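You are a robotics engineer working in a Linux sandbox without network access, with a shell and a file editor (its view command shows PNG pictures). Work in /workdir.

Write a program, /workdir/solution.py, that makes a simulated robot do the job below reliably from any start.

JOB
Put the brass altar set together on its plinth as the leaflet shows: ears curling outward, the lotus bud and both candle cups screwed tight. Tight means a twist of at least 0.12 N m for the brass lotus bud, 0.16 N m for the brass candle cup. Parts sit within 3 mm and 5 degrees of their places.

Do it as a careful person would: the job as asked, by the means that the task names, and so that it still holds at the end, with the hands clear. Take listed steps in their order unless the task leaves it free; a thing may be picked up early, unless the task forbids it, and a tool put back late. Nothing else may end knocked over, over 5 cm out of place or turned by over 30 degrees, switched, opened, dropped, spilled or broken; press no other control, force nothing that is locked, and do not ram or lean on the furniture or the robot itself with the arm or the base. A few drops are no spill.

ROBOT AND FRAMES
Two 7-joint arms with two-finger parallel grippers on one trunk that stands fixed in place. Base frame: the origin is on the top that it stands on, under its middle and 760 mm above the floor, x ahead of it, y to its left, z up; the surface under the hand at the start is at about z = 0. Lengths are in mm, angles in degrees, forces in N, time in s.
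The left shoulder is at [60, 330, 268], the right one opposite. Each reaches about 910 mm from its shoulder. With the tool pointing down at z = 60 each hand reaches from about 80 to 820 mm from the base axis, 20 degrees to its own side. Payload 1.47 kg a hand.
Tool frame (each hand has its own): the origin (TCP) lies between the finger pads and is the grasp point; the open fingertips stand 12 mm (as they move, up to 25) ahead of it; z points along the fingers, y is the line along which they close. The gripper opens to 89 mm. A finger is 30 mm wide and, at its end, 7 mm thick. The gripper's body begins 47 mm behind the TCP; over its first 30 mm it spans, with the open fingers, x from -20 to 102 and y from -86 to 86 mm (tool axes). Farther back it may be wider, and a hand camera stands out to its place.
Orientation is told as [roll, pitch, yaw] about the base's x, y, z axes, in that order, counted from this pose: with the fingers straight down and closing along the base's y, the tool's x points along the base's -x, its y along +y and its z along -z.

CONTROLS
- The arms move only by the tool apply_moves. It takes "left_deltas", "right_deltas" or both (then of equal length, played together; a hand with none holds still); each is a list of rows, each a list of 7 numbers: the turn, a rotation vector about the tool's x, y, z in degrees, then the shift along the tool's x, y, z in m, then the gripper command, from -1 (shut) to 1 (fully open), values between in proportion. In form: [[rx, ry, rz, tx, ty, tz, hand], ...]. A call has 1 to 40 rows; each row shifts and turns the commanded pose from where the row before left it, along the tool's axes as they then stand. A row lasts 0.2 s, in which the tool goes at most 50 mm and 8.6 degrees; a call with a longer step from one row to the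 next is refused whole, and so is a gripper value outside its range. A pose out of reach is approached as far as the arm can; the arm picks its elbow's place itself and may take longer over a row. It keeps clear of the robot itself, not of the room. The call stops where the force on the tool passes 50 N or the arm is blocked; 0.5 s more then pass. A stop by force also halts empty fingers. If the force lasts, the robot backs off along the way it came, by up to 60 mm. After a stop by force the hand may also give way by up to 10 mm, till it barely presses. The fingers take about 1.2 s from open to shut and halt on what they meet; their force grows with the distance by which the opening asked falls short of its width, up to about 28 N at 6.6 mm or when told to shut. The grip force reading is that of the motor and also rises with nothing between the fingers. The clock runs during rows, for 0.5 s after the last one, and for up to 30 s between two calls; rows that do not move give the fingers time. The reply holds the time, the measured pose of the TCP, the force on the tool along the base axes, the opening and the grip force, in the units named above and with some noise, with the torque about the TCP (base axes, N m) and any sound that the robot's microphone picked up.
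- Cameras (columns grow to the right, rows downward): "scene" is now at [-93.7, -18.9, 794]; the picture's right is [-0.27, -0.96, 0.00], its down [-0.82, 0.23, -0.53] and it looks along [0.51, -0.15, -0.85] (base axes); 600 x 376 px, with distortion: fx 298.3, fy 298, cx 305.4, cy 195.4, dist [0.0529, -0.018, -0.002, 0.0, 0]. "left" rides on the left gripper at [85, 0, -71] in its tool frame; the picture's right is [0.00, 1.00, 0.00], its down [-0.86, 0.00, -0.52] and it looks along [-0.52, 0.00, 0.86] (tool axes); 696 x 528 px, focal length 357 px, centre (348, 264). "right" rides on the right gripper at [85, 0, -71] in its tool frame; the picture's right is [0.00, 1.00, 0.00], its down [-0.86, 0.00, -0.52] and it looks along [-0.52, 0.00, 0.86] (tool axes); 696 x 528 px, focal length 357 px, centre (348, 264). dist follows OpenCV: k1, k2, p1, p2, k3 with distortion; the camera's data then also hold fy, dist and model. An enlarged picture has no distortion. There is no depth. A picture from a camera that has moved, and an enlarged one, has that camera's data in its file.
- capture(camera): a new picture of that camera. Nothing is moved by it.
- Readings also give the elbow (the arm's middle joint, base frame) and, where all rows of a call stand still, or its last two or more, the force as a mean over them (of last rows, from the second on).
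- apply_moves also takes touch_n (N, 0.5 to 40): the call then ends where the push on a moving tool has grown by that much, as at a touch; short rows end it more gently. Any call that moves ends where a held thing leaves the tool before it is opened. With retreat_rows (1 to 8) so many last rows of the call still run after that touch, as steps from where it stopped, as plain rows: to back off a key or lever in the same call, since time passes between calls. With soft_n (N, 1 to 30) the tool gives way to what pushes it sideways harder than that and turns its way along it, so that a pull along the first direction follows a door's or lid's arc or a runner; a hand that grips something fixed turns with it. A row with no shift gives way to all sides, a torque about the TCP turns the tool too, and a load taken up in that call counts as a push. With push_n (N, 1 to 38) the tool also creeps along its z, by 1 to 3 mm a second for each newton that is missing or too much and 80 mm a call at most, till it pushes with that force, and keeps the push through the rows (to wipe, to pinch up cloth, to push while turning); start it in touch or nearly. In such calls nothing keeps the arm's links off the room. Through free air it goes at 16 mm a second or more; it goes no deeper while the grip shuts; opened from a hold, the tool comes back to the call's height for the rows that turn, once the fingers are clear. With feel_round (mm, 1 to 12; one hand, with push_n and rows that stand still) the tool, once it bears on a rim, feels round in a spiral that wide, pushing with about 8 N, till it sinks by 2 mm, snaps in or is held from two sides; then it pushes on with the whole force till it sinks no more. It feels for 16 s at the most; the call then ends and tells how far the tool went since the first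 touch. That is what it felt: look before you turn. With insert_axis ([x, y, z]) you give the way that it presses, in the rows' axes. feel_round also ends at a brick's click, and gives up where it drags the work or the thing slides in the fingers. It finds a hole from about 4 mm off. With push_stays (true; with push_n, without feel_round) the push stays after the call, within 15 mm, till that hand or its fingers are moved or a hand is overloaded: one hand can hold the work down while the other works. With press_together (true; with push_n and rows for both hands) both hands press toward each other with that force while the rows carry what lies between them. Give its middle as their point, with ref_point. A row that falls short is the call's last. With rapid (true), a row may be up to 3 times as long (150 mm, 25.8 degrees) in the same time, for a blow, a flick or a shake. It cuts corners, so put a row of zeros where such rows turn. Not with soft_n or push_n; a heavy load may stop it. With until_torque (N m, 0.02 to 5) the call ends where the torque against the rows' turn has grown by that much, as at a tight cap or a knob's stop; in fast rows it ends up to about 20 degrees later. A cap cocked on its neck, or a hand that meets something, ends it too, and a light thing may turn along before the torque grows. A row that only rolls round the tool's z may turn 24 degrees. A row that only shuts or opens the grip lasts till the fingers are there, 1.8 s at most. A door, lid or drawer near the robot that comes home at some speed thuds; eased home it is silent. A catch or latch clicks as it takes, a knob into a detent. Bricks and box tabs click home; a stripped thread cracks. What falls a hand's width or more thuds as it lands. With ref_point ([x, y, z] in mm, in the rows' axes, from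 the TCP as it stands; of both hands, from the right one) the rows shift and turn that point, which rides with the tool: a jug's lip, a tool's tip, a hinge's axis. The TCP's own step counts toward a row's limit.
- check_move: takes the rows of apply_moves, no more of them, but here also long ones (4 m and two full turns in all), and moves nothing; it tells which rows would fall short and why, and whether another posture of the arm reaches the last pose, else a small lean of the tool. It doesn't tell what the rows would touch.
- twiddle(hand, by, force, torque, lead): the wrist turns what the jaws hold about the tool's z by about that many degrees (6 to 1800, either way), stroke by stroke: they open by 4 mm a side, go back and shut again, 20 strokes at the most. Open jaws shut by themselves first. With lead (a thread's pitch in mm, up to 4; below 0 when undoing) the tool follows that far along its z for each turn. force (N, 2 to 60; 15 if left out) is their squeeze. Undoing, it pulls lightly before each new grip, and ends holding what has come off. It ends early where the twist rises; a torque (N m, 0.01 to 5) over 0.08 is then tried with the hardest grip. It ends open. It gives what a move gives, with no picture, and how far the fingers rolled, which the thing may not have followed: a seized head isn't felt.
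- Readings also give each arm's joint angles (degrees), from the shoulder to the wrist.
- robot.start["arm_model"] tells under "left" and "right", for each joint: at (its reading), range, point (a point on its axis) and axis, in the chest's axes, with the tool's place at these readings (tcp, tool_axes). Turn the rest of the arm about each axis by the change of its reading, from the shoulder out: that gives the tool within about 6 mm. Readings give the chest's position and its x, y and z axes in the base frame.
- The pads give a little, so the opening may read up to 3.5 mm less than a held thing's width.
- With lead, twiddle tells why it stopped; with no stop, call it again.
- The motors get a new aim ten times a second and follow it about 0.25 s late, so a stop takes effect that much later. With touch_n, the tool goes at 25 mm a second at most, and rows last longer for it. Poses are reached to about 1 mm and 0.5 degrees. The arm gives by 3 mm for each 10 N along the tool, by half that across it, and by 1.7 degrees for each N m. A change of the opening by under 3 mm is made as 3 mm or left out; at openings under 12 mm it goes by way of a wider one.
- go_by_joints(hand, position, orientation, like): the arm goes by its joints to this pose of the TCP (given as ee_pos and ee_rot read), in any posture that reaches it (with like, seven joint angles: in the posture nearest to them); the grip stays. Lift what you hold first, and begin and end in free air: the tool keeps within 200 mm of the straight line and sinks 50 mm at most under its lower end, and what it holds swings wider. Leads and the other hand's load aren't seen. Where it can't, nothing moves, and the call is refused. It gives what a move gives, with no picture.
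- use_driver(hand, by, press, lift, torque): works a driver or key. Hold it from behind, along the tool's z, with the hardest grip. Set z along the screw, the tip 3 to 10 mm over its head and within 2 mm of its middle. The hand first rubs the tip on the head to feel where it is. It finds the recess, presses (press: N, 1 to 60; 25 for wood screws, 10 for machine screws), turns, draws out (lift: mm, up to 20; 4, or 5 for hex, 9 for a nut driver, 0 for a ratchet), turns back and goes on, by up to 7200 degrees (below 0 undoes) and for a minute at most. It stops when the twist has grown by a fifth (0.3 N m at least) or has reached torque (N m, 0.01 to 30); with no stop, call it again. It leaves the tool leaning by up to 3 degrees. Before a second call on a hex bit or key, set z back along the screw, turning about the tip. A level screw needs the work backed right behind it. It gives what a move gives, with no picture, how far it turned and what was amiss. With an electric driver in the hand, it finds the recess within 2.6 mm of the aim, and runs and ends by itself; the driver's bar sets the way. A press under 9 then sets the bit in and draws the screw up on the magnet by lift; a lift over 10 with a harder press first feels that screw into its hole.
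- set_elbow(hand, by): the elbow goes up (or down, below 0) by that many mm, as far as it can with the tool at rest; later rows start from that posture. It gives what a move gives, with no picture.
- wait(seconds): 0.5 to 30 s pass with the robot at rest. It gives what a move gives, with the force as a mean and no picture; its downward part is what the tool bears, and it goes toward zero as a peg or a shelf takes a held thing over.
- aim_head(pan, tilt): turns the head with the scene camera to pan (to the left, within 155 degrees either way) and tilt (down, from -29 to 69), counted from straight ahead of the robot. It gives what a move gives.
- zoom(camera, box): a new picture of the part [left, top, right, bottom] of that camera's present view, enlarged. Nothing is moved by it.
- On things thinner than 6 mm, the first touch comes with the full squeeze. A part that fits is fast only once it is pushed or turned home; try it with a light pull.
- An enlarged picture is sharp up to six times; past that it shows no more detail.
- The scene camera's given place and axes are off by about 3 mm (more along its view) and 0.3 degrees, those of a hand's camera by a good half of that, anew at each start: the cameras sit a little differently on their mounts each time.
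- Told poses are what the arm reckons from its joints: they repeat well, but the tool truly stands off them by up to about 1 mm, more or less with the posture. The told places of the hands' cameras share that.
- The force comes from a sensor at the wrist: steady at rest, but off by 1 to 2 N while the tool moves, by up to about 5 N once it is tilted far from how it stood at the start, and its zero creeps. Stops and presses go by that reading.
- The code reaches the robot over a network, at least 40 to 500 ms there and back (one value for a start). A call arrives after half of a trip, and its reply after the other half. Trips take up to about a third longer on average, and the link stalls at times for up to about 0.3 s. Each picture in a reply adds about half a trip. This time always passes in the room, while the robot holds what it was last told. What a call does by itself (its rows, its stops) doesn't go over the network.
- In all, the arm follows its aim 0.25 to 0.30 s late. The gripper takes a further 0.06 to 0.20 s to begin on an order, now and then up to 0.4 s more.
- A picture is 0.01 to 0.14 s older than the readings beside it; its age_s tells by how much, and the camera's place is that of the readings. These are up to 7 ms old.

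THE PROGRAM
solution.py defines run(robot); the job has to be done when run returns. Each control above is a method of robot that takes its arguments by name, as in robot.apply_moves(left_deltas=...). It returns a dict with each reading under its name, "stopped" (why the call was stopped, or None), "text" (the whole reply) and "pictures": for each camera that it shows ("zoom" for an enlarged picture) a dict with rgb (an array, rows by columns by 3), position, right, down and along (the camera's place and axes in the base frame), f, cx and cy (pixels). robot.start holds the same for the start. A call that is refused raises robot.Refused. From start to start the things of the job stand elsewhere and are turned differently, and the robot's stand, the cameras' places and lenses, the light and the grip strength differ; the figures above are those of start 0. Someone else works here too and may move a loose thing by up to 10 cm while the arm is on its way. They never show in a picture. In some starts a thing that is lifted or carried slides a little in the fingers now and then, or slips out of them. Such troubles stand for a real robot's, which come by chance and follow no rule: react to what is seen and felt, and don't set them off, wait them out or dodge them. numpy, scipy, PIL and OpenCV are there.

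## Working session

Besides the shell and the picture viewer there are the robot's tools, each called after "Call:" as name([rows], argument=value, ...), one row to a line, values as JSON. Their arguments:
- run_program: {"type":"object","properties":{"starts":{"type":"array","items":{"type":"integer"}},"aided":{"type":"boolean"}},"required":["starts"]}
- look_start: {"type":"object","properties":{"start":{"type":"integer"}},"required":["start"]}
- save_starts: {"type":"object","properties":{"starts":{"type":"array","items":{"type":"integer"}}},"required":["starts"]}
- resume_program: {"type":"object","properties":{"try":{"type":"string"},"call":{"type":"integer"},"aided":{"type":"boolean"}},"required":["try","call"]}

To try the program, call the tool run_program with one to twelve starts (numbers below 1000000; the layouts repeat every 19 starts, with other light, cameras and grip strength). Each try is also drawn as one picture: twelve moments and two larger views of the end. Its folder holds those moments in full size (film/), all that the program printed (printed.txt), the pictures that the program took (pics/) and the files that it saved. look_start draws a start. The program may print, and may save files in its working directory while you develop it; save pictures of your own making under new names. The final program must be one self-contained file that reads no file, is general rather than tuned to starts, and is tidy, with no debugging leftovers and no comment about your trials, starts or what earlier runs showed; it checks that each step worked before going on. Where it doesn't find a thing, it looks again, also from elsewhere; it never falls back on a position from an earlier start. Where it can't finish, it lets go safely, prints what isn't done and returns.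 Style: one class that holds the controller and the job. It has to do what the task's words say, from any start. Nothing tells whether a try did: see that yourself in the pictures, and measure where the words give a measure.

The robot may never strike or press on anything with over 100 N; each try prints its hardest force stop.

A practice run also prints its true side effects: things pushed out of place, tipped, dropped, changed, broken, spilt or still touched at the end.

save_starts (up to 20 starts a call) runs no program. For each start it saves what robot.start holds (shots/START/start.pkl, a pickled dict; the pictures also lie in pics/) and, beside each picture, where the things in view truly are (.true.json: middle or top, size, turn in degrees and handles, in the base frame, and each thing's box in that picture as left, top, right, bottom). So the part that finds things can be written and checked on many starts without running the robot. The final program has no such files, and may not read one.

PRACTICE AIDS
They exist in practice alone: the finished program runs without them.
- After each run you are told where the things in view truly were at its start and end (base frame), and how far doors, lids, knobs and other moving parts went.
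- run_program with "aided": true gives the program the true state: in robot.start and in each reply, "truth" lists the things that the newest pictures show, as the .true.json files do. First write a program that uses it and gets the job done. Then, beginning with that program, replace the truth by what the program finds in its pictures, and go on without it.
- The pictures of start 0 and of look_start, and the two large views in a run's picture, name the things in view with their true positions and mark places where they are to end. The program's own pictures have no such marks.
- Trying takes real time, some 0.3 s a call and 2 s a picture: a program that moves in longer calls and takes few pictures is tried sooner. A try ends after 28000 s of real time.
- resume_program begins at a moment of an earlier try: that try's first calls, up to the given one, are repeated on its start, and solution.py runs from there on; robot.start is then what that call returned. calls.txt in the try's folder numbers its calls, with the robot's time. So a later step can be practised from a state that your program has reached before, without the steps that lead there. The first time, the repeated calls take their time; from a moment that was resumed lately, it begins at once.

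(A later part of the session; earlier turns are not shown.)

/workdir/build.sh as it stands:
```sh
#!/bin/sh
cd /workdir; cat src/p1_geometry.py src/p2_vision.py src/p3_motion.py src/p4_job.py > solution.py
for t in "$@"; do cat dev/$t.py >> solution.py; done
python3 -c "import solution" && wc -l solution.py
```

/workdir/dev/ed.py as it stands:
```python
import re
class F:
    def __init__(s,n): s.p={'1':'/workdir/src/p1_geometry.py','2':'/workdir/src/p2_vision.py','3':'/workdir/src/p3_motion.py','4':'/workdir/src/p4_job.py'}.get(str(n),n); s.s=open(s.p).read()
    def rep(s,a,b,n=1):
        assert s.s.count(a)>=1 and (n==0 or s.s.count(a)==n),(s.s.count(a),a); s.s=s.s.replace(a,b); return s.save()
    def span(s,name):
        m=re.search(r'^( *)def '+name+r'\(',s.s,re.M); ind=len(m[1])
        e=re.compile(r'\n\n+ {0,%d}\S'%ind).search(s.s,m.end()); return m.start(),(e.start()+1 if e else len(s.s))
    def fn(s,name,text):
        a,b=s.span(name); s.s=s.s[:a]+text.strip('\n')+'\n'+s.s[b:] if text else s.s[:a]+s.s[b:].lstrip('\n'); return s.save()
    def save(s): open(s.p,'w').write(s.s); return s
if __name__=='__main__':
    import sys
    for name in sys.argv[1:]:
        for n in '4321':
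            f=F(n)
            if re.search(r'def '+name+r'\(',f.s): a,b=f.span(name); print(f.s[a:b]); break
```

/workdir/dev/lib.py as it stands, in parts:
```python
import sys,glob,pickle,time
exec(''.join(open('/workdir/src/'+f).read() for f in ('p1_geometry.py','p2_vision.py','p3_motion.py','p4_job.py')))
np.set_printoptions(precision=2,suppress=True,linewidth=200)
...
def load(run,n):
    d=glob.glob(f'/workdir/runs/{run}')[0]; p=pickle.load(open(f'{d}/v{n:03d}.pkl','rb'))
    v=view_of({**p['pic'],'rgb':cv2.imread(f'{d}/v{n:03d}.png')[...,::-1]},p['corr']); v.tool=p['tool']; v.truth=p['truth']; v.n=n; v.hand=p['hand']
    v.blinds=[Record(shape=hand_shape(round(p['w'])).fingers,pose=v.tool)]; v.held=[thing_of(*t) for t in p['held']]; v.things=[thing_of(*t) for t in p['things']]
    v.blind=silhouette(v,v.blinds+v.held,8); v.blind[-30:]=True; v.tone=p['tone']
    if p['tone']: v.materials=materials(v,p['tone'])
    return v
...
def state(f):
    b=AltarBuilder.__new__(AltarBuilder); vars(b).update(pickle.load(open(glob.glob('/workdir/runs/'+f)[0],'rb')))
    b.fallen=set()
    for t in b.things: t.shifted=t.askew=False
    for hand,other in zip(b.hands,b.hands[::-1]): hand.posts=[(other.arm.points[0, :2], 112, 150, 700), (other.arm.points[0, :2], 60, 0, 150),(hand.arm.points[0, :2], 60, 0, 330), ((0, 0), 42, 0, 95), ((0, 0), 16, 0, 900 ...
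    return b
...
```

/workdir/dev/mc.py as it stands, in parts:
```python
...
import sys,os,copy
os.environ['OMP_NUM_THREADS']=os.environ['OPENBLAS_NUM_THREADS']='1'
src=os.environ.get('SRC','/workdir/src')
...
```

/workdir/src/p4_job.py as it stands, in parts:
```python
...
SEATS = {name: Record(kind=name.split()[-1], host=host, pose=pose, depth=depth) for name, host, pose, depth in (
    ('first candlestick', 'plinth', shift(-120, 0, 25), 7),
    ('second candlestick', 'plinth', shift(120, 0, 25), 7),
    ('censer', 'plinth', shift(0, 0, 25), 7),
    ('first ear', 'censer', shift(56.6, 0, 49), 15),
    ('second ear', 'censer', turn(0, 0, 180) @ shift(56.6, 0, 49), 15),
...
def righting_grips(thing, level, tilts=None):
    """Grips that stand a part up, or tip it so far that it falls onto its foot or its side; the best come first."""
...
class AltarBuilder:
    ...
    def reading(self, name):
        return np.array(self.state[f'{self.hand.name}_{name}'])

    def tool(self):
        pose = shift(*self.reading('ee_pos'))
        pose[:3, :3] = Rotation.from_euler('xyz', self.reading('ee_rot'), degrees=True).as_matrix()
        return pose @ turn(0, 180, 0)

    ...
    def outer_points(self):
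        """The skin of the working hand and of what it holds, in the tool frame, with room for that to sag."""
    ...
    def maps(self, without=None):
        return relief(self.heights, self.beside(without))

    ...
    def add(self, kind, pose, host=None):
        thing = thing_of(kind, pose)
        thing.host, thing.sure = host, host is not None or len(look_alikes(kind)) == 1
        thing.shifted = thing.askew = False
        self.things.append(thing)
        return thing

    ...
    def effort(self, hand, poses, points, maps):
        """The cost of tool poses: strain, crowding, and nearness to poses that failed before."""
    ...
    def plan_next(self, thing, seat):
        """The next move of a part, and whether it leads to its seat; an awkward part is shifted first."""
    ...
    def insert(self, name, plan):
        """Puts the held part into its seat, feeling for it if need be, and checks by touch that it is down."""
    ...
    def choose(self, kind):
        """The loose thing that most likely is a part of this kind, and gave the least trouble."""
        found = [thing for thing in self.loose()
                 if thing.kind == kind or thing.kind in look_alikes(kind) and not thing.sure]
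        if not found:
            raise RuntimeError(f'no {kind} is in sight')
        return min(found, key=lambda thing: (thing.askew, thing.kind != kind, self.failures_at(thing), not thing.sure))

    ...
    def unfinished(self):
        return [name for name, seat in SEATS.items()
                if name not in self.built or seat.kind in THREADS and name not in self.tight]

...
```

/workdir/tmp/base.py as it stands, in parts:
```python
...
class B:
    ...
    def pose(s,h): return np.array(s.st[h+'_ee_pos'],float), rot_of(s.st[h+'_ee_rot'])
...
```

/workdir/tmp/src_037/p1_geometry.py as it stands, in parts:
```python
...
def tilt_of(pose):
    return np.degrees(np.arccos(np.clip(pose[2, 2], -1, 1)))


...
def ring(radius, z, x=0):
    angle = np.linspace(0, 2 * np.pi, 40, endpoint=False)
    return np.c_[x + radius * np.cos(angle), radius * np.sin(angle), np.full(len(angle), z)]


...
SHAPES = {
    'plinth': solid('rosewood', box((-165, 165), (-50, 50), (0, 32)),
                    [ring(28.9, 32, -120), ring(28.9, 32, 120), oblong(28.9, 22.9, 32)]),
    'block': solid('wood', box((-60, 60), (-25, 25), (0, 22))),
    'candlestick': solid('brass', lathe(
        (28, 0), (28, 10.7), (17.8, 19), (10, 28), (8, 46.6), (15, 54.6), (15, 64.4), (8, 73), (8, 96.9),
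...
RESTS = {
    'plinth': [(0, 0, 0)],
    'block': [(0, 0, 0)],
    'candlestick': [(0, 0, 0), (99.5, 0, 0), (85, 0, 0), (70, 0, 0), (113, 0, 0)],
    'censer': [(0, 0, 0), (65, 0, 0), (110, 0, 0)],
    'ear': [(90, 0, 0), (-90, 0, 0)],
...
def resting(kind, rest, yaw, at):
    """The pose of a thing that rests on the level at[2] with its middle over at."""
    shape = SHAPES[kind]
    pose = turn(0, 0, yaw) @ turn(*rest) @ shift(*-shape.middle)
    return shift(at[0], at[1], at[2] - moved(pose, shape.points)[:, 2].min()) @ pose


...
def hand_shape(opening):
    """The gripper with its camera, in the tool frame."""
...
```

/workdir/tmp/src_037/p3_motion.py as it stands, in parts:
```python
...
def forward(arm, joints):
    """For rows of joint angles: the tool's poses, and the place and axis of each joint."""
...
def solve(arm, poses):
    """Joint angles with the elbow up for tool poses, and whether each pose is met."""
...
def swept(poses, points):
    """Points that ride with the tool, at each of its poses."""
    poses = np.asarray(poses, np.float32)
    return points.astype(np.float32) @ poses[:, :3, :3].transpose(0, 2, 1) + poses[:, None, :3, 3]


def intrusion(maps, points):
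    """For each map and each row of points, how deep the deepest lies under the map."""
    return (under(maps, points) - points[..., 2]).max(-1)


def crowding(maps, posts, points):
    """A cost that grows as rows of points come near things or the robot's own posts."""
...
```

```bash
cd /workdir && cp -r src tmp/src_038pre && python3 - <<'E'
import sys; sys.path.insert(0,'dev')
from ed import F
f=F(3)
f.fn('strain','''
def strain(arm, poses, joints):
    """A cost that grows toward the joints' limits and a straight or upturned wrist; infinite out of reach."""
    room = np.minimum(joints - arm.low, arm.high - joints)
    wrist = np.clip(np.maximum(30 - joints[:, 5], abs(joints[:, 4]) - 100), 0, 30) * norm(poses[:, :2, 2], axis=1) / 2
    cost = (np.maximum(30 - room, 0) ** 2).sum(1) / 60 + np.maximum(50 - room[:, 6], 0) / 10 + wrist
    return np.where((room.min(1) > 4) & (abs(joints[:, 4] + joints[:, 6]) < 185), cost, np.inf)


def forearm(arm, joints):
    """The underside of the wrist and forearm for rows of joint angles; a wrist that may flip over counts both ways."""
    poses, points, _ = forward(arm, joints)
    elbow, wrist, along = points[:, 3], points[:, 5], poses[:, :3, 2]
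    offset = np.cross(np.cross(along, wrist - poses[:, :3, 3]), along)
    may_flip = (abs(joints[:, 4:5]) > 90) | (joints[:, 5:6] < 20)
    middles = np.hstack([np.linspace(end, (end + elbow) / 2, 4, axis=1)
                         for end in (wrist, wrist - 2 * offset * may_flip)])
    ball = np.vstack([ring(radius, z)[::2] for radius, z in ((72, 0), (62, -36), (44, -57), (18, -70))])
    return (middles[:, :, None] + ball).reshape(len(joints), -1, 3).astype(np.float32)
''')
f=F(4)
f.rep('''        costs = strain(hand.arm, poses)
        fine = np.isfinite(costs)
        if fine.any():
            costs[fine] += crowding(maps, hand.posts, swept(poses[fine], points))
''','''        joints, met = solve(hand.arm, poses)
        costs = np.where(met, strain(hand.arm, poses, joints), np.inf)
        fine = np.isfinite(costs)
        if fine.any():
            costs[fine] += (crowding(maps, hand.posts, swept(poses[fine], points))
                            + crowding(maps, [], forearm(hand.arm, joints[fine])))
''')
f.rep('''        points = swept(poses, self.outer_points())
        tallest''','''        arm = self.hand.arm
        points = np.hstack([swept(poses, self.outer_points()), forearm(arm, solve(arm, poses)[0])])
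        tallest''')
f.rep('''        far = norm((goal - self.tool())[:2, 3]) > 130
        if not self.held and (far or abs(self.reading('joint angles')[2]) > 40):''','''        far, joints = norm((goal - self.tool())[:2, 3]) > 130, self.reading('joint angles')
        if not self.held and (far or abs(joints[2]) > 40 or joints[5] < 10):''')
E
grep -n "strain(" src/*.py dev/*.py | head; awk 'length>120' src/*.py
cat > tmp/t5.py <<'E'
exec(open('/workdir/dev/lib.py').read())
b=state('037_start98/mount_414.pkl'); arm=b.builder.arm; maps=b.maps()
for q in [(30,53,-22,69,-28,105,136),(16,64,1,66,-41,105,148)]:
    P=forearm(arm,np.array([q],float)); print(intrusion(maps,P).T, forward(arm,np.array([q],float))[1][0,5], P[0,:,2].min())
b=state('037_start100/mount_*.pkl'); arm=b.builder.arm; maps=b.maps()
for q in [(19,54,16,145,-53,-66,-24),(89,29,-40,151,135,75,-162)]:
    P=forearm(arm,np.array([q],float)); print(intrusion(maps,P).T, forward(arm,np.array([q],float))[1][0,5], P[0,:,2].min())
E
python3 tmp/t5.py
```

```text
src/p3_motion.py:56:def strain(arm, poses, joints):
src/p4_job.py:555:        costs = np.where(met, strain(hand.arm, poses, joints), np.inf)
dev/t3.py:7:            p=b.lookout(at,[heading(b.hand.arm.points[0]-at)]); out.append(f"{t.kind} r{norm((at-b.hand.arm.points[0])[:2]):.0f} z{p[2,3]:.0f} l{180-tilt_of(p):.0f} s{strain(b.hand.arm,[p])[0]:.0f}")
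[[51.25 53.75 57.25 76.25]] [ 628.56 -150.7   306.75] 236.7456
[[169.4 171.9 175.4 194.4]] [ 633.72 -159.38  188.6 ] 118.596535
[[11.36 11.36 11.36 11.36]] [ 242.33 -176.11   58.64] -11.360964
[[13.91 15.06 39.56 90.43]] [ 247.52 -126.3   188.97] -13.912178
```

```bash
cd /workdir && cat > tmp/t6.py <<'E'
import sys,os
os.environ['OMP_NUM_THREADS']=os.environ['OPENBLAS_NUM_THREADS']='1'
src=sys.argv[1]
exec(open('/workdir/dev/lib.py').read().replace("'/workdir/src/'",repr(src+'/')))
cv2.setNumThreads(1)
out={};t0=time.time();done=set()
for d in sorted(glob.glob('/workdir/runs/03[157]_start*'),reverse=True):
    n=int(d.split('start')[1])%19
    if n in done: continue
    done.add(n)
    for f in sorted(glob.glob(d+'/mount_*.pkl'),key=lambda f:int(f.split('_')[-1][:-4])):
        b=state(f[14:]); b.failures=[]
        for h in b.hands: h.arm.roll_sign=np.sign(h.arm.axes[6]@h.arm.home[:3,2])
        name=b.unfinished()[0]; seat=SEATS[name]
        try: t=b.choose(seat.kind)
        except RuntimeError: continue
        t.kind,t.shape=seat.kind,SHAPES[seat.kind]
        p,ready=b.plan_next(t,seat)
        out[f[14:],name]=p and (round(p.cost,1),p.hand.name,ready,round(tilt_of(t.pose)))
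pickle.dump(out,open(sys.argv[2],'wb')); print(len(out),time.time()-t0)
E
(python3 tmp/t6.py /workdir/tmp/src_038pre tmp/old.pkl & python3 tmp/t6.py /workdir/src tmp/new.pkl; wait) && python3 - <<'E'
import pickle
a,b=[pickle.load(open(f'/workdir/tmp/{n}.pkl','rb')) for n in('old','new')]
for k in a:
    if (a[k] is None)!=(b[k] is None) or a[k] and (abs(a[k][0]-b[k][0])>2 or a[k][1:]!=b[k][1:]): print(k,a[k],b[k])
E
```

```text
216 142.97736811637878
216 150.13173174858093
('037_start101/mount_200.pkl', 'bud') (np.float64(12.9), 'right', False, 90) (np.float64(18.7), 'right', False, 90)
('037_start100/mount_441.pkl', 'first cup') (np.float64(11.2), 'right', False, 83) (np.float64(13.8), 'right', False, 83)
('035_start87/mount_463.pkl', 'second cup') (np.float64(8.6), 'right', False, 83) (np.float64(14.7), 'right', False, 83)
```

```bash
cd /workdir && python3 - <<'E'
import sys; sys.path.insert(0,'dev')
from ed import F
F('dev/lib.py').rep("    b.fallen=set()\n","    b.fallen=set()\n    for h in b.hands: h.arm.roll_sign=np.sign(h.arm.axes[6]@h.arm.home[:3,2])\n")
E
(SRC=/workdir/tmp/src_038pre timeout 560 python3 dev/mc.py 0:25 cup bud ear candlestick lid pan > tmp/mc_old.txt 2>&1 & timeout 560 python3 dev/mc.py 0:25 cup bud ear candlestick lid pan > tmp/mc_new.txt 2>&1; wait); cut -c1-160 tmp/mc_old.txt; echo; cut -c1-160 tmp/mc_new.txt
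```

```text
== cup 0 of 25 1.3s
bud 1 019_start31 tilt90 at [426.   6.] r497  FAIL
== bud 1 of 25 1.2s
ear 11 019_start22 tilt90 at [ 242. -214.] r216  Dl0 M33rw14:48/48>90 S23rw14:66/38>14 S39rw14:60/44>14 S23rw14:60/44>14 M14rw14:0/0>90 S23rw14:60/44>14 M13rw14
== ear 1 of 25 1.7s
== candlestick 0 of 25 1.5s
lid 14 019_start22 tilt137 at [  59. -227.] r103  FAIL
== lid 1 of 25 1.3s
== pan 0 of 25 1.1s

== cup 0 of 25 1.4s
bud 1 019_start31 tilt90 at [426.   6.] r497  FAIL
== bud 1 of 25 1.4s
ear 11 019_start22 tilt90 at [ 242. -214.] r216  Dl0 M35rw14:48/48>90 S25rw14:60/44>14 M13rw14:0/0>90 S23rw14:60/44>14 M13rw14:0/0>90 S25rw14:60/44>14 M13rw14:0
== ear 1 of 25 1.7s
== candlestick 0 of 25 1.6s
lid 14 019_start22 tilt137 at [  59. -227.] r103  FAIL
== lid 1 of 25 1.4s
== pan 0 of 25 1.3s
```

```bash
cd /workdir && cat > tmp/t7.py <<'E'
import sys,os
exec(open('/workdir/dev/lib.py').read())
done=set()
for d in sorted(glob.glob('/workdir/runs/03[157]_start*'),reverse=True):
    n=int(d.split('start')[1])%19
    if n in done: continue
    done.add(n); s=f'{n:2d}'; seen=set()
    for f in sorted(glob.glob(d+'/mount_*.pkl'),key=lambda f:int(f.split('_')[-1][:-4])):
        b=state(f[14:]); b.failures=[]
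        name=b.unfinished()[0]; seat=SEATS[name]
        if seat.kind!='ear' or name in seen: continue
        seen.add(name)
        t=b.choose('ear'); t.host=None; s+=' | '+name
        for r in RESTS['ear']:
            t.pose=resting('ear',r,0,(400,-400,0)); o=righting_grips(t,0)
            c=b.effort(b.builder,[b.built[seat.host].pose@seat.pose@x.grip for x in o],hand_shape(26).skin,b.maps(t))
            s+=f' {c.min():.0f}({180-tilt_of(b.built[seat.host].pose@seat.pose@o[c.argmin()].grip):.0f})'
    print(s)
E
python3 tmp/t7.py
```

```text
 3 | first ear inf(24) 381(24) | second ear 231(24) inf(24)
 2 | first ear 32(24) 854(24) | second ear 854(24) 20(24)
 1 | first ear 33(24) 853(24) | second ear 802(24) 21(24)
 0 | first ear 66(24) 828(24) | second ear 766(24) 55(30)
18 | first ear 16(24) 610(24) | second ear 499(24) 16(30)
16 | first ear inf(24) 53(24) | second ear 16(24) 24(24)
15 | first ear inf(24) 379(24) | second ear 16(24) 26(24)
14 | first ear 36(24) 851(24) | second ear 794(24) 23(24)
 6 | first ear 20(24) 16(24) | second ear 16(24) 360(24)
 5 | first ear 53(24) 855(24) | second ear 855(24) 19(30)
13 | first ear inf(24) 378(24) | second ear 327(24) 24(24)
12 | first ear 37(24) 703(24) | second ear 848(24) 59(30)
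11 | first ear 61(24) 854(24) | second ear 851(24) 18(24)
10 | first ear 30(24) 582(24) | second ear 176(24) 20(24)
 9 | first ear 31(24) 852(24) | second ear 849(24) 22(24)
 8 | first ear 32(24) 853(24) | second ear 852(24) 24(24)
 7 | first ear 33(24) 851(24) | second ear 850(24) 22(24)
17 | first ear 39(24) 708(24) | second ear 255(24) 24(24)
 4 | first ear 25(24) 852(24) | second ear 854(24) 26(24)
```

```bash
cd /workdir && ./build.sh tail && rm -rf tmp/src_038pre && cp -r src tmp/src_038 && df -h /workdir | tail -1
```

```text
1870 solution.py
/dev/vda        252G   30G   52G  37% /
```

Call:
run_program(starts=[93,99,102,103,104,105,106,107,117,119])

```text
start 93: the program ran to its end; ended at 1253 s after 647 calls; force stops 0; side effects: none; picture: runs/038_start93/film.png
truly, at the start (base frame, mm): rosewood plinth middle [351.0, -131.0, 16.0], turned -44.0 degrees; brass censer middle [292.0, -245.0, 47.0], turned -45.0 degrees; brass ear middle [149.0, 63.0, 44.0], turned -45.0 degrees; brass ear middle [195.0, 17.0, 44.0], turned -45.0 degrees; censer lid middle [200.0, -297.0, 23.0], turned -43.0 degrees; brass candlestick middle [257.0, -362.0, 62.0], turned 129.0 degrees; brass drip pan middle [404.0, -348.0, 8.0], turned -45.0 degrees; brass candlestick middle [345.0, -447.0, 62.0], turned 145.0 degrees; brass drip pan middle [517.0, -362.0, 8.0], turned -141.0 degrees; brass lotus bud middle [158.0, -30.0, 13.0], turned 145.0 degrees; brass candle cup middle [528.0, -498.0, 13.0], turned -107.0 degrees; altar set leaflet middle [474.0, 60.0, 133.0], turned -37.0 degrees; blue plug middle [590.0, -536.0, 7.0], turned -43.0 degrees; yellow plug middle [619.0, -563.0, 7.0], turned -43.0 degrees; green plug middle [649.0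, -590.0, 7.0], turned -43.0 degrees; slotted block middle [169.0, 43.0, 11.0], turned -45.0 degrees
truly, at the end (base frame, mm): rosewood plinth middle [352.0, -131.0, 16.0], turned -44.0 degrees; brass censer middle [352.0, -131.0, 72.0], turned -45.0 degrees; brass ear middle [305.0, -83.0, 113.0], turned 135.0 degrees; brass ear middle [400.0, -178.0, 113.0], turned -45.0 degrees; censer lid middle [352.0, -131.0, 134.0], turned 20.0 degrees; brass candlestick middle [438.0, -214.0, 87.0], turned -142.0 degrees; brass drip pan middle [265.0, -47.0, 137.0], turned -116.0 degrees; brass candlestick middle [265.0, -47.0, 87.0], turned -151.0 degrees; brass drip pan middle [439.0, -215.0, 137.0], turned 18.0 degrees; brass lotus bud middle [352.0, -131.0, 165.0], turned 5.0 degrees; brass candle cup middle [265.0, -47.0, 155.0], turned 42.0 degrees; brass candle cup middle [438.0, -214.0, 155.0], turned 150.0 degrees
The altar set is put together.
real 1456 sim 1253.0 looks 92

start 99: the program ran to its end; ended at 1327 s after 672 calls; force stops 0; side effects: none; picture: runs/038_start99/film.png
truly, at the start (base frame, mm): rosewood plinth middle [371.0, -68.0, 16.0], turned -50.0 degrees; brass censer middle [269.0, -131.0, 47.0], turned -43.0 degrees; brass ear middle [199.0, 183.0, 44.0], turned -50.0 degrees; brass ear middle [240.0, 133.0, 44.0], turned -50.0 degrees; censer lid middle [198.0, -268.0, 23.0], turned -145.0 degrees; brass candlestick middle [174.0, 66.0, 62.0], turned 39.0 degrees; brass drip pan middle [358.0, -294.0, 8.0], turned 156.0 degrees; brass candlestick middle [238.0, -359.0, 62.0], turned 169.0 degrees; brass drip pan middle [420.0, -380.0, 8.0], turned -144.0 degrees; brass lotus bud middle [467.0, -306.0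, 13.0], turned -38.0 degrees; brass candle cup middle [261.0, -461.0, 13.0], turned 107.0 degrees; brass candle cup middle [573.0, -405.0, 13.0], turned -61.0 degrees; altar set leaflet middle [510.0, 134.0, 133.0], turned -69.0 degrees; blue plug middle [539.0, -499.0, 7.0], turned -50.0 degrees; yellow plug middle [564.0, -530.0, 7.0], turned -50.0 degrees; green plug middle [590.0, -561.0, 7.0], turned -50.0 degrees
truly, at the end (base frame, mm): rosewood plinth middle [372.0, -68.0, 16.0], turned -50.0 degrees; brass censer middle [372.0, -68.0, 72.0], turned -52.0 degrees; brass ear middle [414.0, -122.0, 113.0], turned -52.0 degrees; brass ear middle [331.0, -15.0, 113.0], turned 128.0 degrees; censer lid middle [373.0, -68.0, 134.0], turned -20.0 degrees; brass candlestick middle [295.0, 24.0, 87.0], turned 102.0 degrees; brass drip pan middle [294.0, 25.0, 137.0], turned -171.0 degrees; brass candlestick middle [448.0, -159.0, 87.0], turned -107.0 degrees; brass drip pan middle [448.0, -159.0, 137.0], turned -179.0 degrees; brass lotus bud middle [373.0, -68.0, 165.0], turned -127.0 degrees; brass candle cup middle [295.0, 24.0, 155.0], turned -83.0 degrees; brass candle cup middle [448.0, -159.0, 155.0], turned 69.0 degrees
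Trouble: the censer slipped in the fingers.
The altar set is put together.
real 1508 sim 1326.9 looks 109

start 102: the program ran to its end; ended at 1421 s after 713 calls; force stops 0; side effects: kk blue lead b was pushed out of place; picture: runs/038_start102/film.png
truly, at the start (base frame, mm): rosewood plinth middle [383.0, -79.0, 16.0], turned -47.0 degrees; brass censer middle [281.0, -159.0, 47.0], turned -47.0 degrees; brass ear middle [80.0, 86.0, 44.0], turned -20.0 degrees; brass ear middle [141.0, 63.0, 44.0], turned -20.0 degrees; censer lid middle [248.0, -297.0, 23.0], turned -58.0 degrees; brass candlestick middle [347.0, -345.0, 62.0], turned -46.0 degrees; brass drip pan middle [525.0, -267.0, 8.0], turned -49.0 degrees; brass drip pan middle [454.0, -412.0, 8.0], turned 52.0 degrees; brass lotus bud middle [386.0, -206.0, 13.0], turned -53.0 degrees; brass candle cup middle [423.0, -294.0, 13.0], turned 149.0 degrees; brass candle cup middle [517.0, -460.0, 13.0], turned -175.0 degrees; altar set leaflet middle [537.0, 85.0, 133.0], turned -44.0 degrees; blue plug middle [579.0, -498.0, 7.0], turned -47.0 degrees; yellow plug middle [606.0, -527.0, 7.0], turned -47.0 degrees; green plug middle [634.0, -556.0, 7.0], turned -47.0 degrees; left party speaker middle [796.0, -411.0, 87.0], turned -47.0 degrees
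truly, at the end (base frame, mm): rosewood plinth middle [384.0, -79.0, 16.0], turned -47.0 degrees; brass censer middle [385.0, -79.0, 72.0], turned -47.0 degrees; brass ear middle [431.0, -128.0, 113.0], turned -48.0 degrees; brass ear middle [339.0, -29.0, 113.0], turned 133.0 degrees; censer lid middle [384.0, -80.0, 134.0], turned 92.0 degrees; brass candlestick middle [302.0, 9.0, 87.0], turned 10.0 degrees; brass drip pan middle [466.0, -165.0, 137.0], turned 177.0 degrees; brass candlestick middle [467.0, -165.0, 87.0], turned 79.0 degrees; brass drip pan middle [302.0, 10.0, 137.0], turned -135.0 degrees; brass lotus bud middle [384.0, -80.0, 165.0], turned -2.0 degrees; brass candle cup middle [467.0, -165.0, 155.0], turned -45.0 degrees; brass candle cup middle [302.0, 9.0, 155.0], turned -60.0 degrees
Trouble: the bud slipped out of the fingers.
Trouble: the cup slipped out of the fingers.
The altar set is put together.
real 1604 sim 1420.8 looks 120

start 103: the program ran to its end; ended at 1174 s after 505 calls; force stops 0; side effects: none; picture: runs/038_start103/film.png
truly, at the start (base frame, mm): rosewood plinth middle [385.0, -112.0, 16.0], turned -51.0 degrees; brass censer middle [295.0, -211.0, 47.0], turned -53.0 degrees; brass ear middle [173.0, 84.0, 44.0], turned -72.0 degrees; brass ear middle [193.0, 22.0, 44.0], turned -72.0 degrees; censer lid middle [200.0, -316.0, 23.0], turned 38.0 degrees; brass candlestick middle [423.0, -335.0, 62.0], turned -12.0 degrees; brass drip pan middle [513.0, -301.0, 8.0], turned -51.0 degrees; brass candlestick middle [324.0, -379.0, 62.0], turned 9.0 degrees; brass drip pan middle [520.0, -398.0, 8.0], turned -46.0 degrees; brass lotus bud middle [201.0, -445.0, 13.0], turned 40.0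 degrees; brass candle cup middle [265.0, -301.0, 13.0], turned -147.0 degrees; brass candle cup middle [400.0, -441.0, 13.0], turned 3.0 degrees; altar set leaflet middle [532.0, 13.0, 133.0], turned -52.0 degrees; blue plug middle [545.0, -546.0, 7.0], turned -51.0 degrees; yellow plug middle [570.0, -577.0, 7.0], turned -51.0 degrees; slotted block middle [182.0, 57.0, 11.0], turned -72.0 degrees
truly, at the end (base frame, mm): rosewood plinth middle [385.0, -112.0, 16.0], turned -51.0 degrees; brass censer middle [384.0, -112.0, 72.0], turned -52.0 degrees; brass ear middle [342.0, -59.0, 113.0], turned 128.0 degrees; brass ear middle [426.0, -165.0, 113.0], turned -52.0 degrees; censer lid middle [366.0, -99.0, 141.0], turned 170.0 degrees; brass candlestick middle [459.0, -206.0, 87.0], turned -18.0 degrees; brass drip pan middle [513.0, -301.0, 8.0], turned -51.0 degrees; brass candlestick middle [310.0, -19.0, 87.0], turned 3.0 degrees; brass drip pan middle [520.0, -398.0, 8.0], turned -46.0 degrees; brass lotus bud middle [201.0, -445.0, 13.0], turned 40.0 degrees; brass candle cup middle [262.0, -303.0, 13.0], turned -147.0 degrees; brass candle cup middle [396.0, -441.0, 13.0], turned 3.0 degrees
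Trouble: the lid slipped out of the fingers.
Trouble: no lid is in sight.
Trouble: no lid is in sight.
Trouble: no lid is in sight.
Trouble: no lid is in sight.
Trouble: no lid is in sight.
Trouble: no lid is in sight.
Trouble: no lid is in sight.
Not done: lid, bud, first pan, second pan, first cup, second cup.
real 1078 sim 1173.7 looks 154

start 104: the program ran to its end; ended at 1126 s after 594 calls; force stops 0; side effects: none; picture: runs/038_start104/film.png
truly, at the start (base frame, mm): rosewood plinth middle [392.0, -89.0, 16.0], turned -49.0 degrees; brass censer middle [310.0, -189.0, 47.0], turned -47.0 degrees; brass ear middle [223.0, 134.0, 44.0], turned -58.0 degrees; brass ear middle [257.0, 79.0, 44.0], turned -58.0 degrees; censer lid middle [206.0, -329.0, 23.0], turned 72.0 degrees; brass candlestick middle [431.0, -303.0, 62.0], turned -49.0 degrees; brass drip pan middle [526.0, -270.0, 8.0], turned -50.0 degrees; brass candlestick middle [336.0, -372.0, 62.0], turned -172.0 degrees; brass drip pan middle [557.0, -397.0, 8.0], turned 92.0 degrees; brass lotus bud middle [150.0, -18.0, 13.0], turned 80.0 degrees; brass candle cup middle [299.0, -460.0, 13.0], turned 141.0 degrees; brass candle cup middle [463.0, -375.0, 13.0], turned -76.0 degrees; altar set leaflet middle [518.0, 62.0, 133.0], turned -54.0 degrees; blue plug middle [565.0, -514.0, 7.0], turned -50.0 degrees; slotted block middle [238.0, 110.0, 11.0], turned -58.0 degrees; yellow plug middle [591.0, -544.0, 7.0], turned -50.0 degrees
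truly, at the end (base frame, mm): rosewood plinth middle [393.0, -89.0, 16.0], turned -49.0 degrees; brass censer middle [393.0, -89.0, 72.0], turned -50.0 degrees; brass ear middle [437.0, -141.0, 113.0], turned -50.0 degrees; brass ear middle [350.0, -37.0, 113.0], turned 130.0 degrees; censer lid middle [393.0, -89.0, 134.0], turned 57.0 degrees; brass candlestick middle [471.0, -179.0, 87.0], turned 19.0 degrees; brass drip pan middle [313.0, 2.0, 137.0], turned -153.0 degrees; brass candlestick middle [314.0, 2.0, 87.0], turned -95.0 degrees; brass drip pan middle [472.0, -178.0, 137.0], turned -140.0 degrees; brass lotus bud middle [393.0, -89.0, 165.0], turned -5.0 degrees; brass candle cup middle [314.0, 2.0, 155.0], turned -30.0 degrees; brass candle cup middle [471.0, -179.0, 155.0], turned 125.0 degrees
The altar set is put together.
real 1308 sim 1126.3 looks 89

start 105: the program ran to its end; ended at 1058 s after 579 calls; force stops 0; side effects: none; picture: runs/038_start105/film.png
truly, at the start (base frame, mm): rosewood plinth middle [370.0, -159.0, 16.0], turned -39.0 degrees; brass censer middle [289.0, -262.0, 47.0], turned -44.0 degrees; brass ear middle [142.0, 42.0, 44.0], turned -36.0 degrees; brass ear middle [195.0, 4.0, 44.0], turned -36.0 degrees; brass candlestick middle [492.0, -396.0, 62.0], turned 11.0 degrees; brass drip pan middle [536.0, -317.0, 8.0], turned -39.0 degrees; brass candlestick middle [364.0, -376.0, 62.0], turned 10.0 degrees; brass drip pan middle [581.0, -463.0, 8.0], turned -108.0 degrees; brass lotus bud middle [156.0, -129.0, 13.0], turned -65.0 degrees; brass candle cup middle [526.0, -538.0, 13.0], turned -76.0 degrees; altar set leaflet middle [462.0, 41.0, 133.0], turned -31.0 degrees; blue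 plug middle [619.0, -549.0, 7.0], turned -39.0 degrees; slotted block middle [165.0, 25.0, 11.0], turned -36.0 degrees; yellow plug middle [650.0, -574.0, 7.0], turned -39.0 degrees; green plug middle [681.0, -599.0, 7.0], turned -39.0 degrees; left party speaker middle [823.0, -434.0, 87.0], turned -39.0 degrees
truly, at the end (base frame, mm): rosewood plinth middle [371.0, -159.0, 16.0], turned -39.0 degrees; brass censer middle [372.0, -159.0, 72.0], turned -40.0 degrees; brass ear middle [320.0, -116.0, 113.0], turned 140.0 degrees; brass ear middle [424.0, -202.0, 113.0], turned -40.0 degrees; censer lid middle [371.0, -159.0, 134.0], turned -27.0 degrees; brass candlestick middle [278.0, -82.0, 87.0], turned 85.0 degrees; brass drip pan middle [278.0, -81.0, 137.0], turned 79.0 degrees; brass candlestick middle [464.0, -234.0, 87.0], turned 94.0 degrees; brass drip pan middle [464.0, -234.0, 137.0], turned 37.0 degrees; brass lotus bud middle [371.0, -159.0, 165.0], turned -154.0 degrees; brass candle cup middle [278.0, -82.0, 155.0], turned 153.0 degrees; brass candle cup middle [464.0, -234.0, 155.0], turned -157.0 degrees
The altar set is put together.
real 1216 sim 1057.5 looks 83

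start 106: the program ran to its end; ended at 1269 s after 629 calls; force stops 0; side effects: none; picture: runs/038_start106/film.png
truly, at the start (base frame, mm): rosewood plinth middle [405.0, -87.0, 16.0], turned -38.0 degrees; brass censer middle [339.0, -207.0, 47.0], turned -41.0 degrees; brass ear middle [125.0, 53.0, 44.0], turned -40.0 degrees; brass ear middle [175.0, 11.0, 44.0], turned -40.0 degrees; censer lid middle [191.0, -140.0, 23.0], turned -74.0 degrees; brass candlestick middle [486.0, -279.0, 62.0], turned 160.0 degrees; brass drip pan middle [573.0, -242.0, 8.0], turned -38.0 degrees; brass candlestick middle [420.0, -340.0, 62.0], turned 82.0 degrees; brass drip pan middle [660.0, -359.0, 8.0], turned -11.0 degrees; brass lotus bud middle [415.0, -431.0, 13.0], turned 132.0 degrees; brass candle cup middle [566.0, -339.0, 13.0], turned -80.0 degrees; altar set leaflet middle [505.0, 97.0, 133.0], turned -33.0 degrees; blue plug middle [660.0, -473.0, 7.0], turned -38.0 degrees; yellow plug middle [692.0, -497.0, 7.0], turned -38.0 degrees; green plug middle [723.0, -522.0, 7.0], turned -38.0 degrees
truly, at the end (base frame, mm): rosewood plinth middle [406.0, -86.0, 16.0], turned -38.0 degrees; brass censer middle [406.0, -86.0, 72.0], turned -39.0 degrees; brass ear middle [353.0, -43.0, 113.0], turned 142.0 degrees; brass ear middle [459.0, -128.0, 113.0], turned -39.0 degrees; censer lid middle [405.0, -86.0, 134.0], turned 122.0 degrees; brass candlestick middle [500.0, -160.0, 87.0], turned -143.0 degrees; brass drip pan middle [501.0, -160.0, 137.0], turned 18.0 degrees; brass candlestick middle [311.0, -11.0, 87.0], turned 104.0 degrees; brass drip pan middle [311.0, -11.0, 137.0], turned 146.0 degrees; brass lotus bud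 middle [405.0, -86.0, 165.0], turned 93.0 degrees; brass candle cup middle [500.0, -160.0, 155.0], turned 156.0 degrees; brass candle cup middle [311.0, -11.0, 155.0], turned -44.0 degrees
Trouble: the candlestick slipped out of the fingers.
The altar set is put together.
real 1451 sim 1269.3 looks 102

start 107: the program ran to its end; ended at 1565 s after 820 calls; force stops 0; side effects: none; picture: runs/038_start107/film.png
truly, at the start (base frame, mm): rosewood plinth middle [360.0, -109.0, 16.0], turned -42.0 degrees; brass censer middle [276.0, -207.0, 47.0], turned -46.0 degrees; brass ear middle [139.0, 58.0, 44.0], turned -27.0 degrees; brass ear middle [197.0, 29.0, 44.0], turned -27.0 degrees; censer lid middle [208.0, -283.0, 23.0], turned -47.0 degrees; brass candlestick middle [357.0, -459.0, 62.0], turned -26.0 degrees; brass drip pan middle [525.0, -297.0, 8.0], turned -34.0 degrees; brass candlestick middle [191.0, -385.0, 62.0], turned 63.0 degrees; brass drip pan middle [498.0, -465.0, 8.0], turned 135.0 degrees; brass lotus bud middle [196.0, -103.0, 13.0], turned 166.0 degrees; brass candle cup middle [416.0, -359.0, 13.0], turned -69.0 degrees; brass candle cup middle [566.0, -380.0, 13.0], turned 32.0 degrees; altar set leaflet middle [506.0, 92.0, 133.0], turned -56.0 degrees; slotted block middle [164.0, 46.0, 11.0], turned -27.0 degrees
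truly, at the end (base frame, mm): rosewood plinth middle [361.0, -109.0, 16.0], turned -42.0 degrees; brass censer middle [361.0, -109.0, 72.0], turned -43.0 degrees; brass ear middle [312.0, -62.0, 113.0], turned 137.0 degrees; brass ear middle [411.0, -155.0, 113.0], turned -43.0 degrees; censer lid middle [361.0, -109.0, 134.0], turned 100.0 degrees; brass candlestick middle [449.0, -188.0, 87.0], turned 48.0 degrees; brass drip pan middle [449.0, -188.0, 137.0], turned 100.0 degrees; brass candlestick middle [271.0, -27.0, 87.0], turned -140.0 degrees; brass drip pan middle [271.0, -26.0, 137.0], turned 8.0 degrees; brass lotus bud middle [361.0, -109.0, 165.0], turned 107.0 degrees; brass candle cup middle [271.0, -27.0, 155.0], turned 152.0 degrees; brass candle cup middle [449.0, -188.0, 155.0], turned 152.0 degrees
Trouble: the candlestick slipped out of the fingers.
Trouble: the bud slipped out of the fingers.
The altar set is put together.
real 1701 sim 1564.5 looks 139

start 117: the program ran to its end; ended at 1202 s after 650 calls; force stops 0; side effects: none; picture: runs/038_start117/film.png
truly, at the start (base frame, mm): rosewood plinth middle [305.0, -165.0, 16.0], turned -48.0 degrees; brass censer middle [193.0, -211.0, 47.0], turned -50.0 degrees; brass ear middle [117.0, 48.0, 44.0], turned -61.0 degrees; brass ear middle [149.0, -9.0, 44.0], turned -61.0 degrees; censer lid middle [88.0, -95.0, 23.0], turned 115.0 degrees; brass candlestick middle [200.0, -371.0, 62.0], turned 158.0 degrees; brass drip pan middle [430.0, -385.0, 8.0], turned -53.0 degrees; brass candlestick middle [114.0, -428.0, 62.0], turned -178.0 degrees; brass drip pan middle [469.0, -486.0, 8.0], turned 31.0 degrees; brass lotus bud middle [253.0, -431.0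, 13.0], turned 36.0 degrees; brass candle cup middle [317.0, -318.0, 13.0], turned -154.0 degrees; brass candle cup middle [417.0, -566.0, 13.0], turned -55.0 degrees; altar set leaflet middle [439.0, -15.0, 133.0], turned -43.0 degrees; blue plug middle [491.0, -588.0, 7.0], turned -48.0 degrees; yellow plug middle [518.0, -618.0, 7.0], turned -48.0 degrees
truly, at the end (base frame, mm): rosewood plinth middle [306.0, -165.0, 16.0], turned -48.0 degrees; brass censer middle [307.0, -165.0, 72.0], turned -49.0 degrees; brass ear middle [351.0, -216.0, 113.0], turned -49.0 degrees; brass ear middle [262.0, -114.0, 113.0], turned 132.0 degrees; censer lid middle [306.0, -165.0, 134.0], turned 90.0 degrees; brass candlestick middle [386.0, -253.0, 87.0], turned -124.0 degrees; brass drip pan middle [225.0, -75.0, 137.0], turned 144.0 degrees; brass candlestick middle [225.0, -75.0, 87.0], turned -101.0 degrees; brass drip pan middle [386.0, -253.0, 137.0], turned -131.0 degrees; brass lotus bud middle [306.0, -165.0, 165.0], turned -64.0 degrees; brass candle cup middle [225.0, -75.0, 155.0], turned 161.0 degrees; brass candle cup middle [386.0, -253.0, 155.0], turned 118.0 degrees
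The altar set is put together.
real 1391 sim 1202.0 looks 98

start 119: the program ran to its end; ended at 1538 s after 696 calls; force stops 0; side effects: none; picture: runs/038_start119/film.png
truly, at the start (base frame, mm): rosewood plinth middle [410.0, -63.0, 16.0], turned -96.0 degrees; brass censer middle [295.0, 19.0, 47.0], turned -88.0 degrees; brass ear middle [376.0, 234.0, 44.0], turned -62.0 degrees; brass ear middle [407.0, 177.0, 44.0], turned -62.0 degrees; censer lid middle [160.0, -55.0, 23.0], turned -116.0 degrees; brass candlestick middle [298.0, -140.0, 62.0], turned 57.0 degrees; brass drip pan middle [321.0, -270.0, 8.0], turned -3.0 degrees; brass candlestick middle [47.0, -103.0, 62.0], turned -34.0 degrees; brass drip pan middle [306.0, -462.0, 8.0], turned -13.0 degrees; brass lotus bud middle [135.0, -190.0, 13.0], turned -162.0 degrees; brass candle cup middle [182.0, -299.0, 13.0], turned -171.0 degrees; brass candle cup middle [252.0, -378.0, 13.0], turned -98.0 degrees; left party speaker middle [424.0, -592.0, 87.0], turned -96.0 degrees; altar set leaflet middle [647.0, 15.0, 133.0], turned -111.0 degrees; slotted block middle [389.0, 209.0, 11.0], turned -62.0 degrees
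truly, at the end (base frame, mm): rosewood plinth middle [412.0, -62.0, 16.0], turned -96.0 degrees; brass censer middle [412.0, -61.0, 72.0], turned -96.0 degrees; brass ear middle [420.0, 6.0, 113.0], turned 84.0 degrees; brass ear middle [405.0, -128.0, 113.0], turned -97.0 degrees; censer lid middle [413.0, -61.0, 134.0], turned -117.0 degrees; brass candlestick middle [398.0, -180.0, 87.0], turned 110.0 degrees; brass drip pan middle [398.0, -179.0, 137.0], turned -160.0 degrees; brass candlestick middle [425.0, 57.0, 87.0], turned 7.0 degrees; brass drip pan middle [424.0, 57.0, 137.0], turned 39.0 degrees; brass lotus bud middle [413.0, -61.0, 165.0], turned 173.0 degrees; brass candle cup middle [425.0, 57.0, 155.0], turned -19.0 degrees; brass candle cup middle [398.0, -180.0, 155.0], turned -164.0 degrees; microphone receiver middle [416.0, -752.0, 37.0], turned -96.0 degrees; left party speaker middle [424.0, -592.0, 87.0], turned -96.0 degrees; wiring chart middle [641.0, -803.0, 133.0], turned -96.0 degrees
Trouble: the cup slipped out of the fingers.
The altar set is put together.
real 1719 sim 1538.0 looks 102
```

```bash
cd /workdir; grep -c "leant" runs/038*/log.txt | tr '\n' ' '; echo; grep -n "^>\|!!" runs/038_start102/log.txt | grep -v "stroke\|examine\|>plan\|hover" | tail -32 | cut -c1-120 | tr '\n' ';'; echo; cat dev/at.sh dev/show.sh; grep -n "things" runs/038_start102/log.txt | tail -1 | cut -c1-900
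```

```text
runs/038_start102/log.txt:0 runs/038_start103/log.txt:0 runs/038_start104/log.txt:0 runs/038_start105/log.txt:0 runs/038_start106/log.txt:0 runs/038_start107/log.txt:0 runs/038_start117/log.txt:0 runs/038_start119/log.txt:0 runs/038_start93/log.txt:0 runs/038_start99/log.txt:0 
429:>pick bud real=624;432:>set_down real=627;456:>pick bud real=654;459:>insert bud real=657;480:>screw bud real=681;567:>mount first pan real=845;584:>pick pan real=860;587:>insert first pan real=864;604:>mount second pan real=889;623:>pick pan real=903;626:>insert second pan real=907;644:>mount first cup real=932;667:>pick cup real=953;670:>set_down real=956;694:>pick cup real=991;698:   !! pick the cup slipped out of the fingers;699:   !! mount the cup slipped out of the fingers;700:>let_go real=996;704:>survey 2 real=1000;740:>mount first cup real=1047;756:>pick cup real=1065;759:>set_down real=1068;783:>pick cup real=1094;786:>insert first cup real=1097;803:>screw first cup real=1116;870:>mount second cup real=1296;887:>pick cup real=1313;890:>set_down real=1317;915:>pick cup real=1350;918:>insert second cup real=1353;939:>screw second cup real=1387;1009:>inspect real=1583;
#!/bin/bash
# at.sh run pattern before after width
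n=$(grep -n "$2" runs/$1/log.txt | head -1 | cut -d: -f1); c=$(head -$n runs/$1/log.txt | grep -o '#[0-9]*' | tail -1 | tr -d '#'); dev/show.sh $1 $((c-$3)) $((c+$4)) ${5:-150} | sed 's/ Tz [-0-9.]*//'
#!/bin/bash
python3 - "$@" <<'P'
import sys,re
run,a,b=sys.argv[1],int(sys.argv[2]),int(sys.argv[3]); w=int(sys.argv[4]) if len(sys.argv)>4 else 150; n=0
for l in open(f'/workdir/runs/{run}/log.txt'):
    m=re.search(r'#(\d+)',l); n=int(m[1]) if m else n
    if a<=n<=b:
        l=re.sub(' +',' ',l.rstrip())
        if w<=150: l=re.sub(r' q [-\d ]*',' ',re.sub(r' r -?[\d.]+ -?[\d.]+ -?[\d.]+ F',' F',l))
        print(re.sub(r' t=[\d.]+| sw=0.00|; the commanded pose.*| \((right|left) hand\)| real=\d+','',l)[:w])
P
739:      things [('plinth', [384.0, -80.0, 16.0], 0), ('candlestick', [465.0, -168.0, 86.0], 0), ('candlestick', [302.0, 6.0, 86.0], 0), ('censer', [385.0, -80.0, 71.0], 0), ('ear', [338.0, -31.0, 113.0], 0), ('ear', [432.0, -128.0, 113.0], 0), ('lid', [384.0, -80.0, 133.0], 0), ('bud', [384.0, -80.0, 165.0], 0), ('pan', [465.0, -168.0, 138.0], 0), ('pan', [302.0, 7.0, 138.0], 0), ('block', [106.0, 76.0, 11.0], 0), ('cup', [580.0, -240.0, 13.0], 83), ('cup', [512.0, -462.0, 13.0], 83)] ['plinth', 'first candlestick', 'second candlestick', 'censer', 'first ear', 'second ear', 'lid', 'bud', 'first pan', 'second pan']
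```

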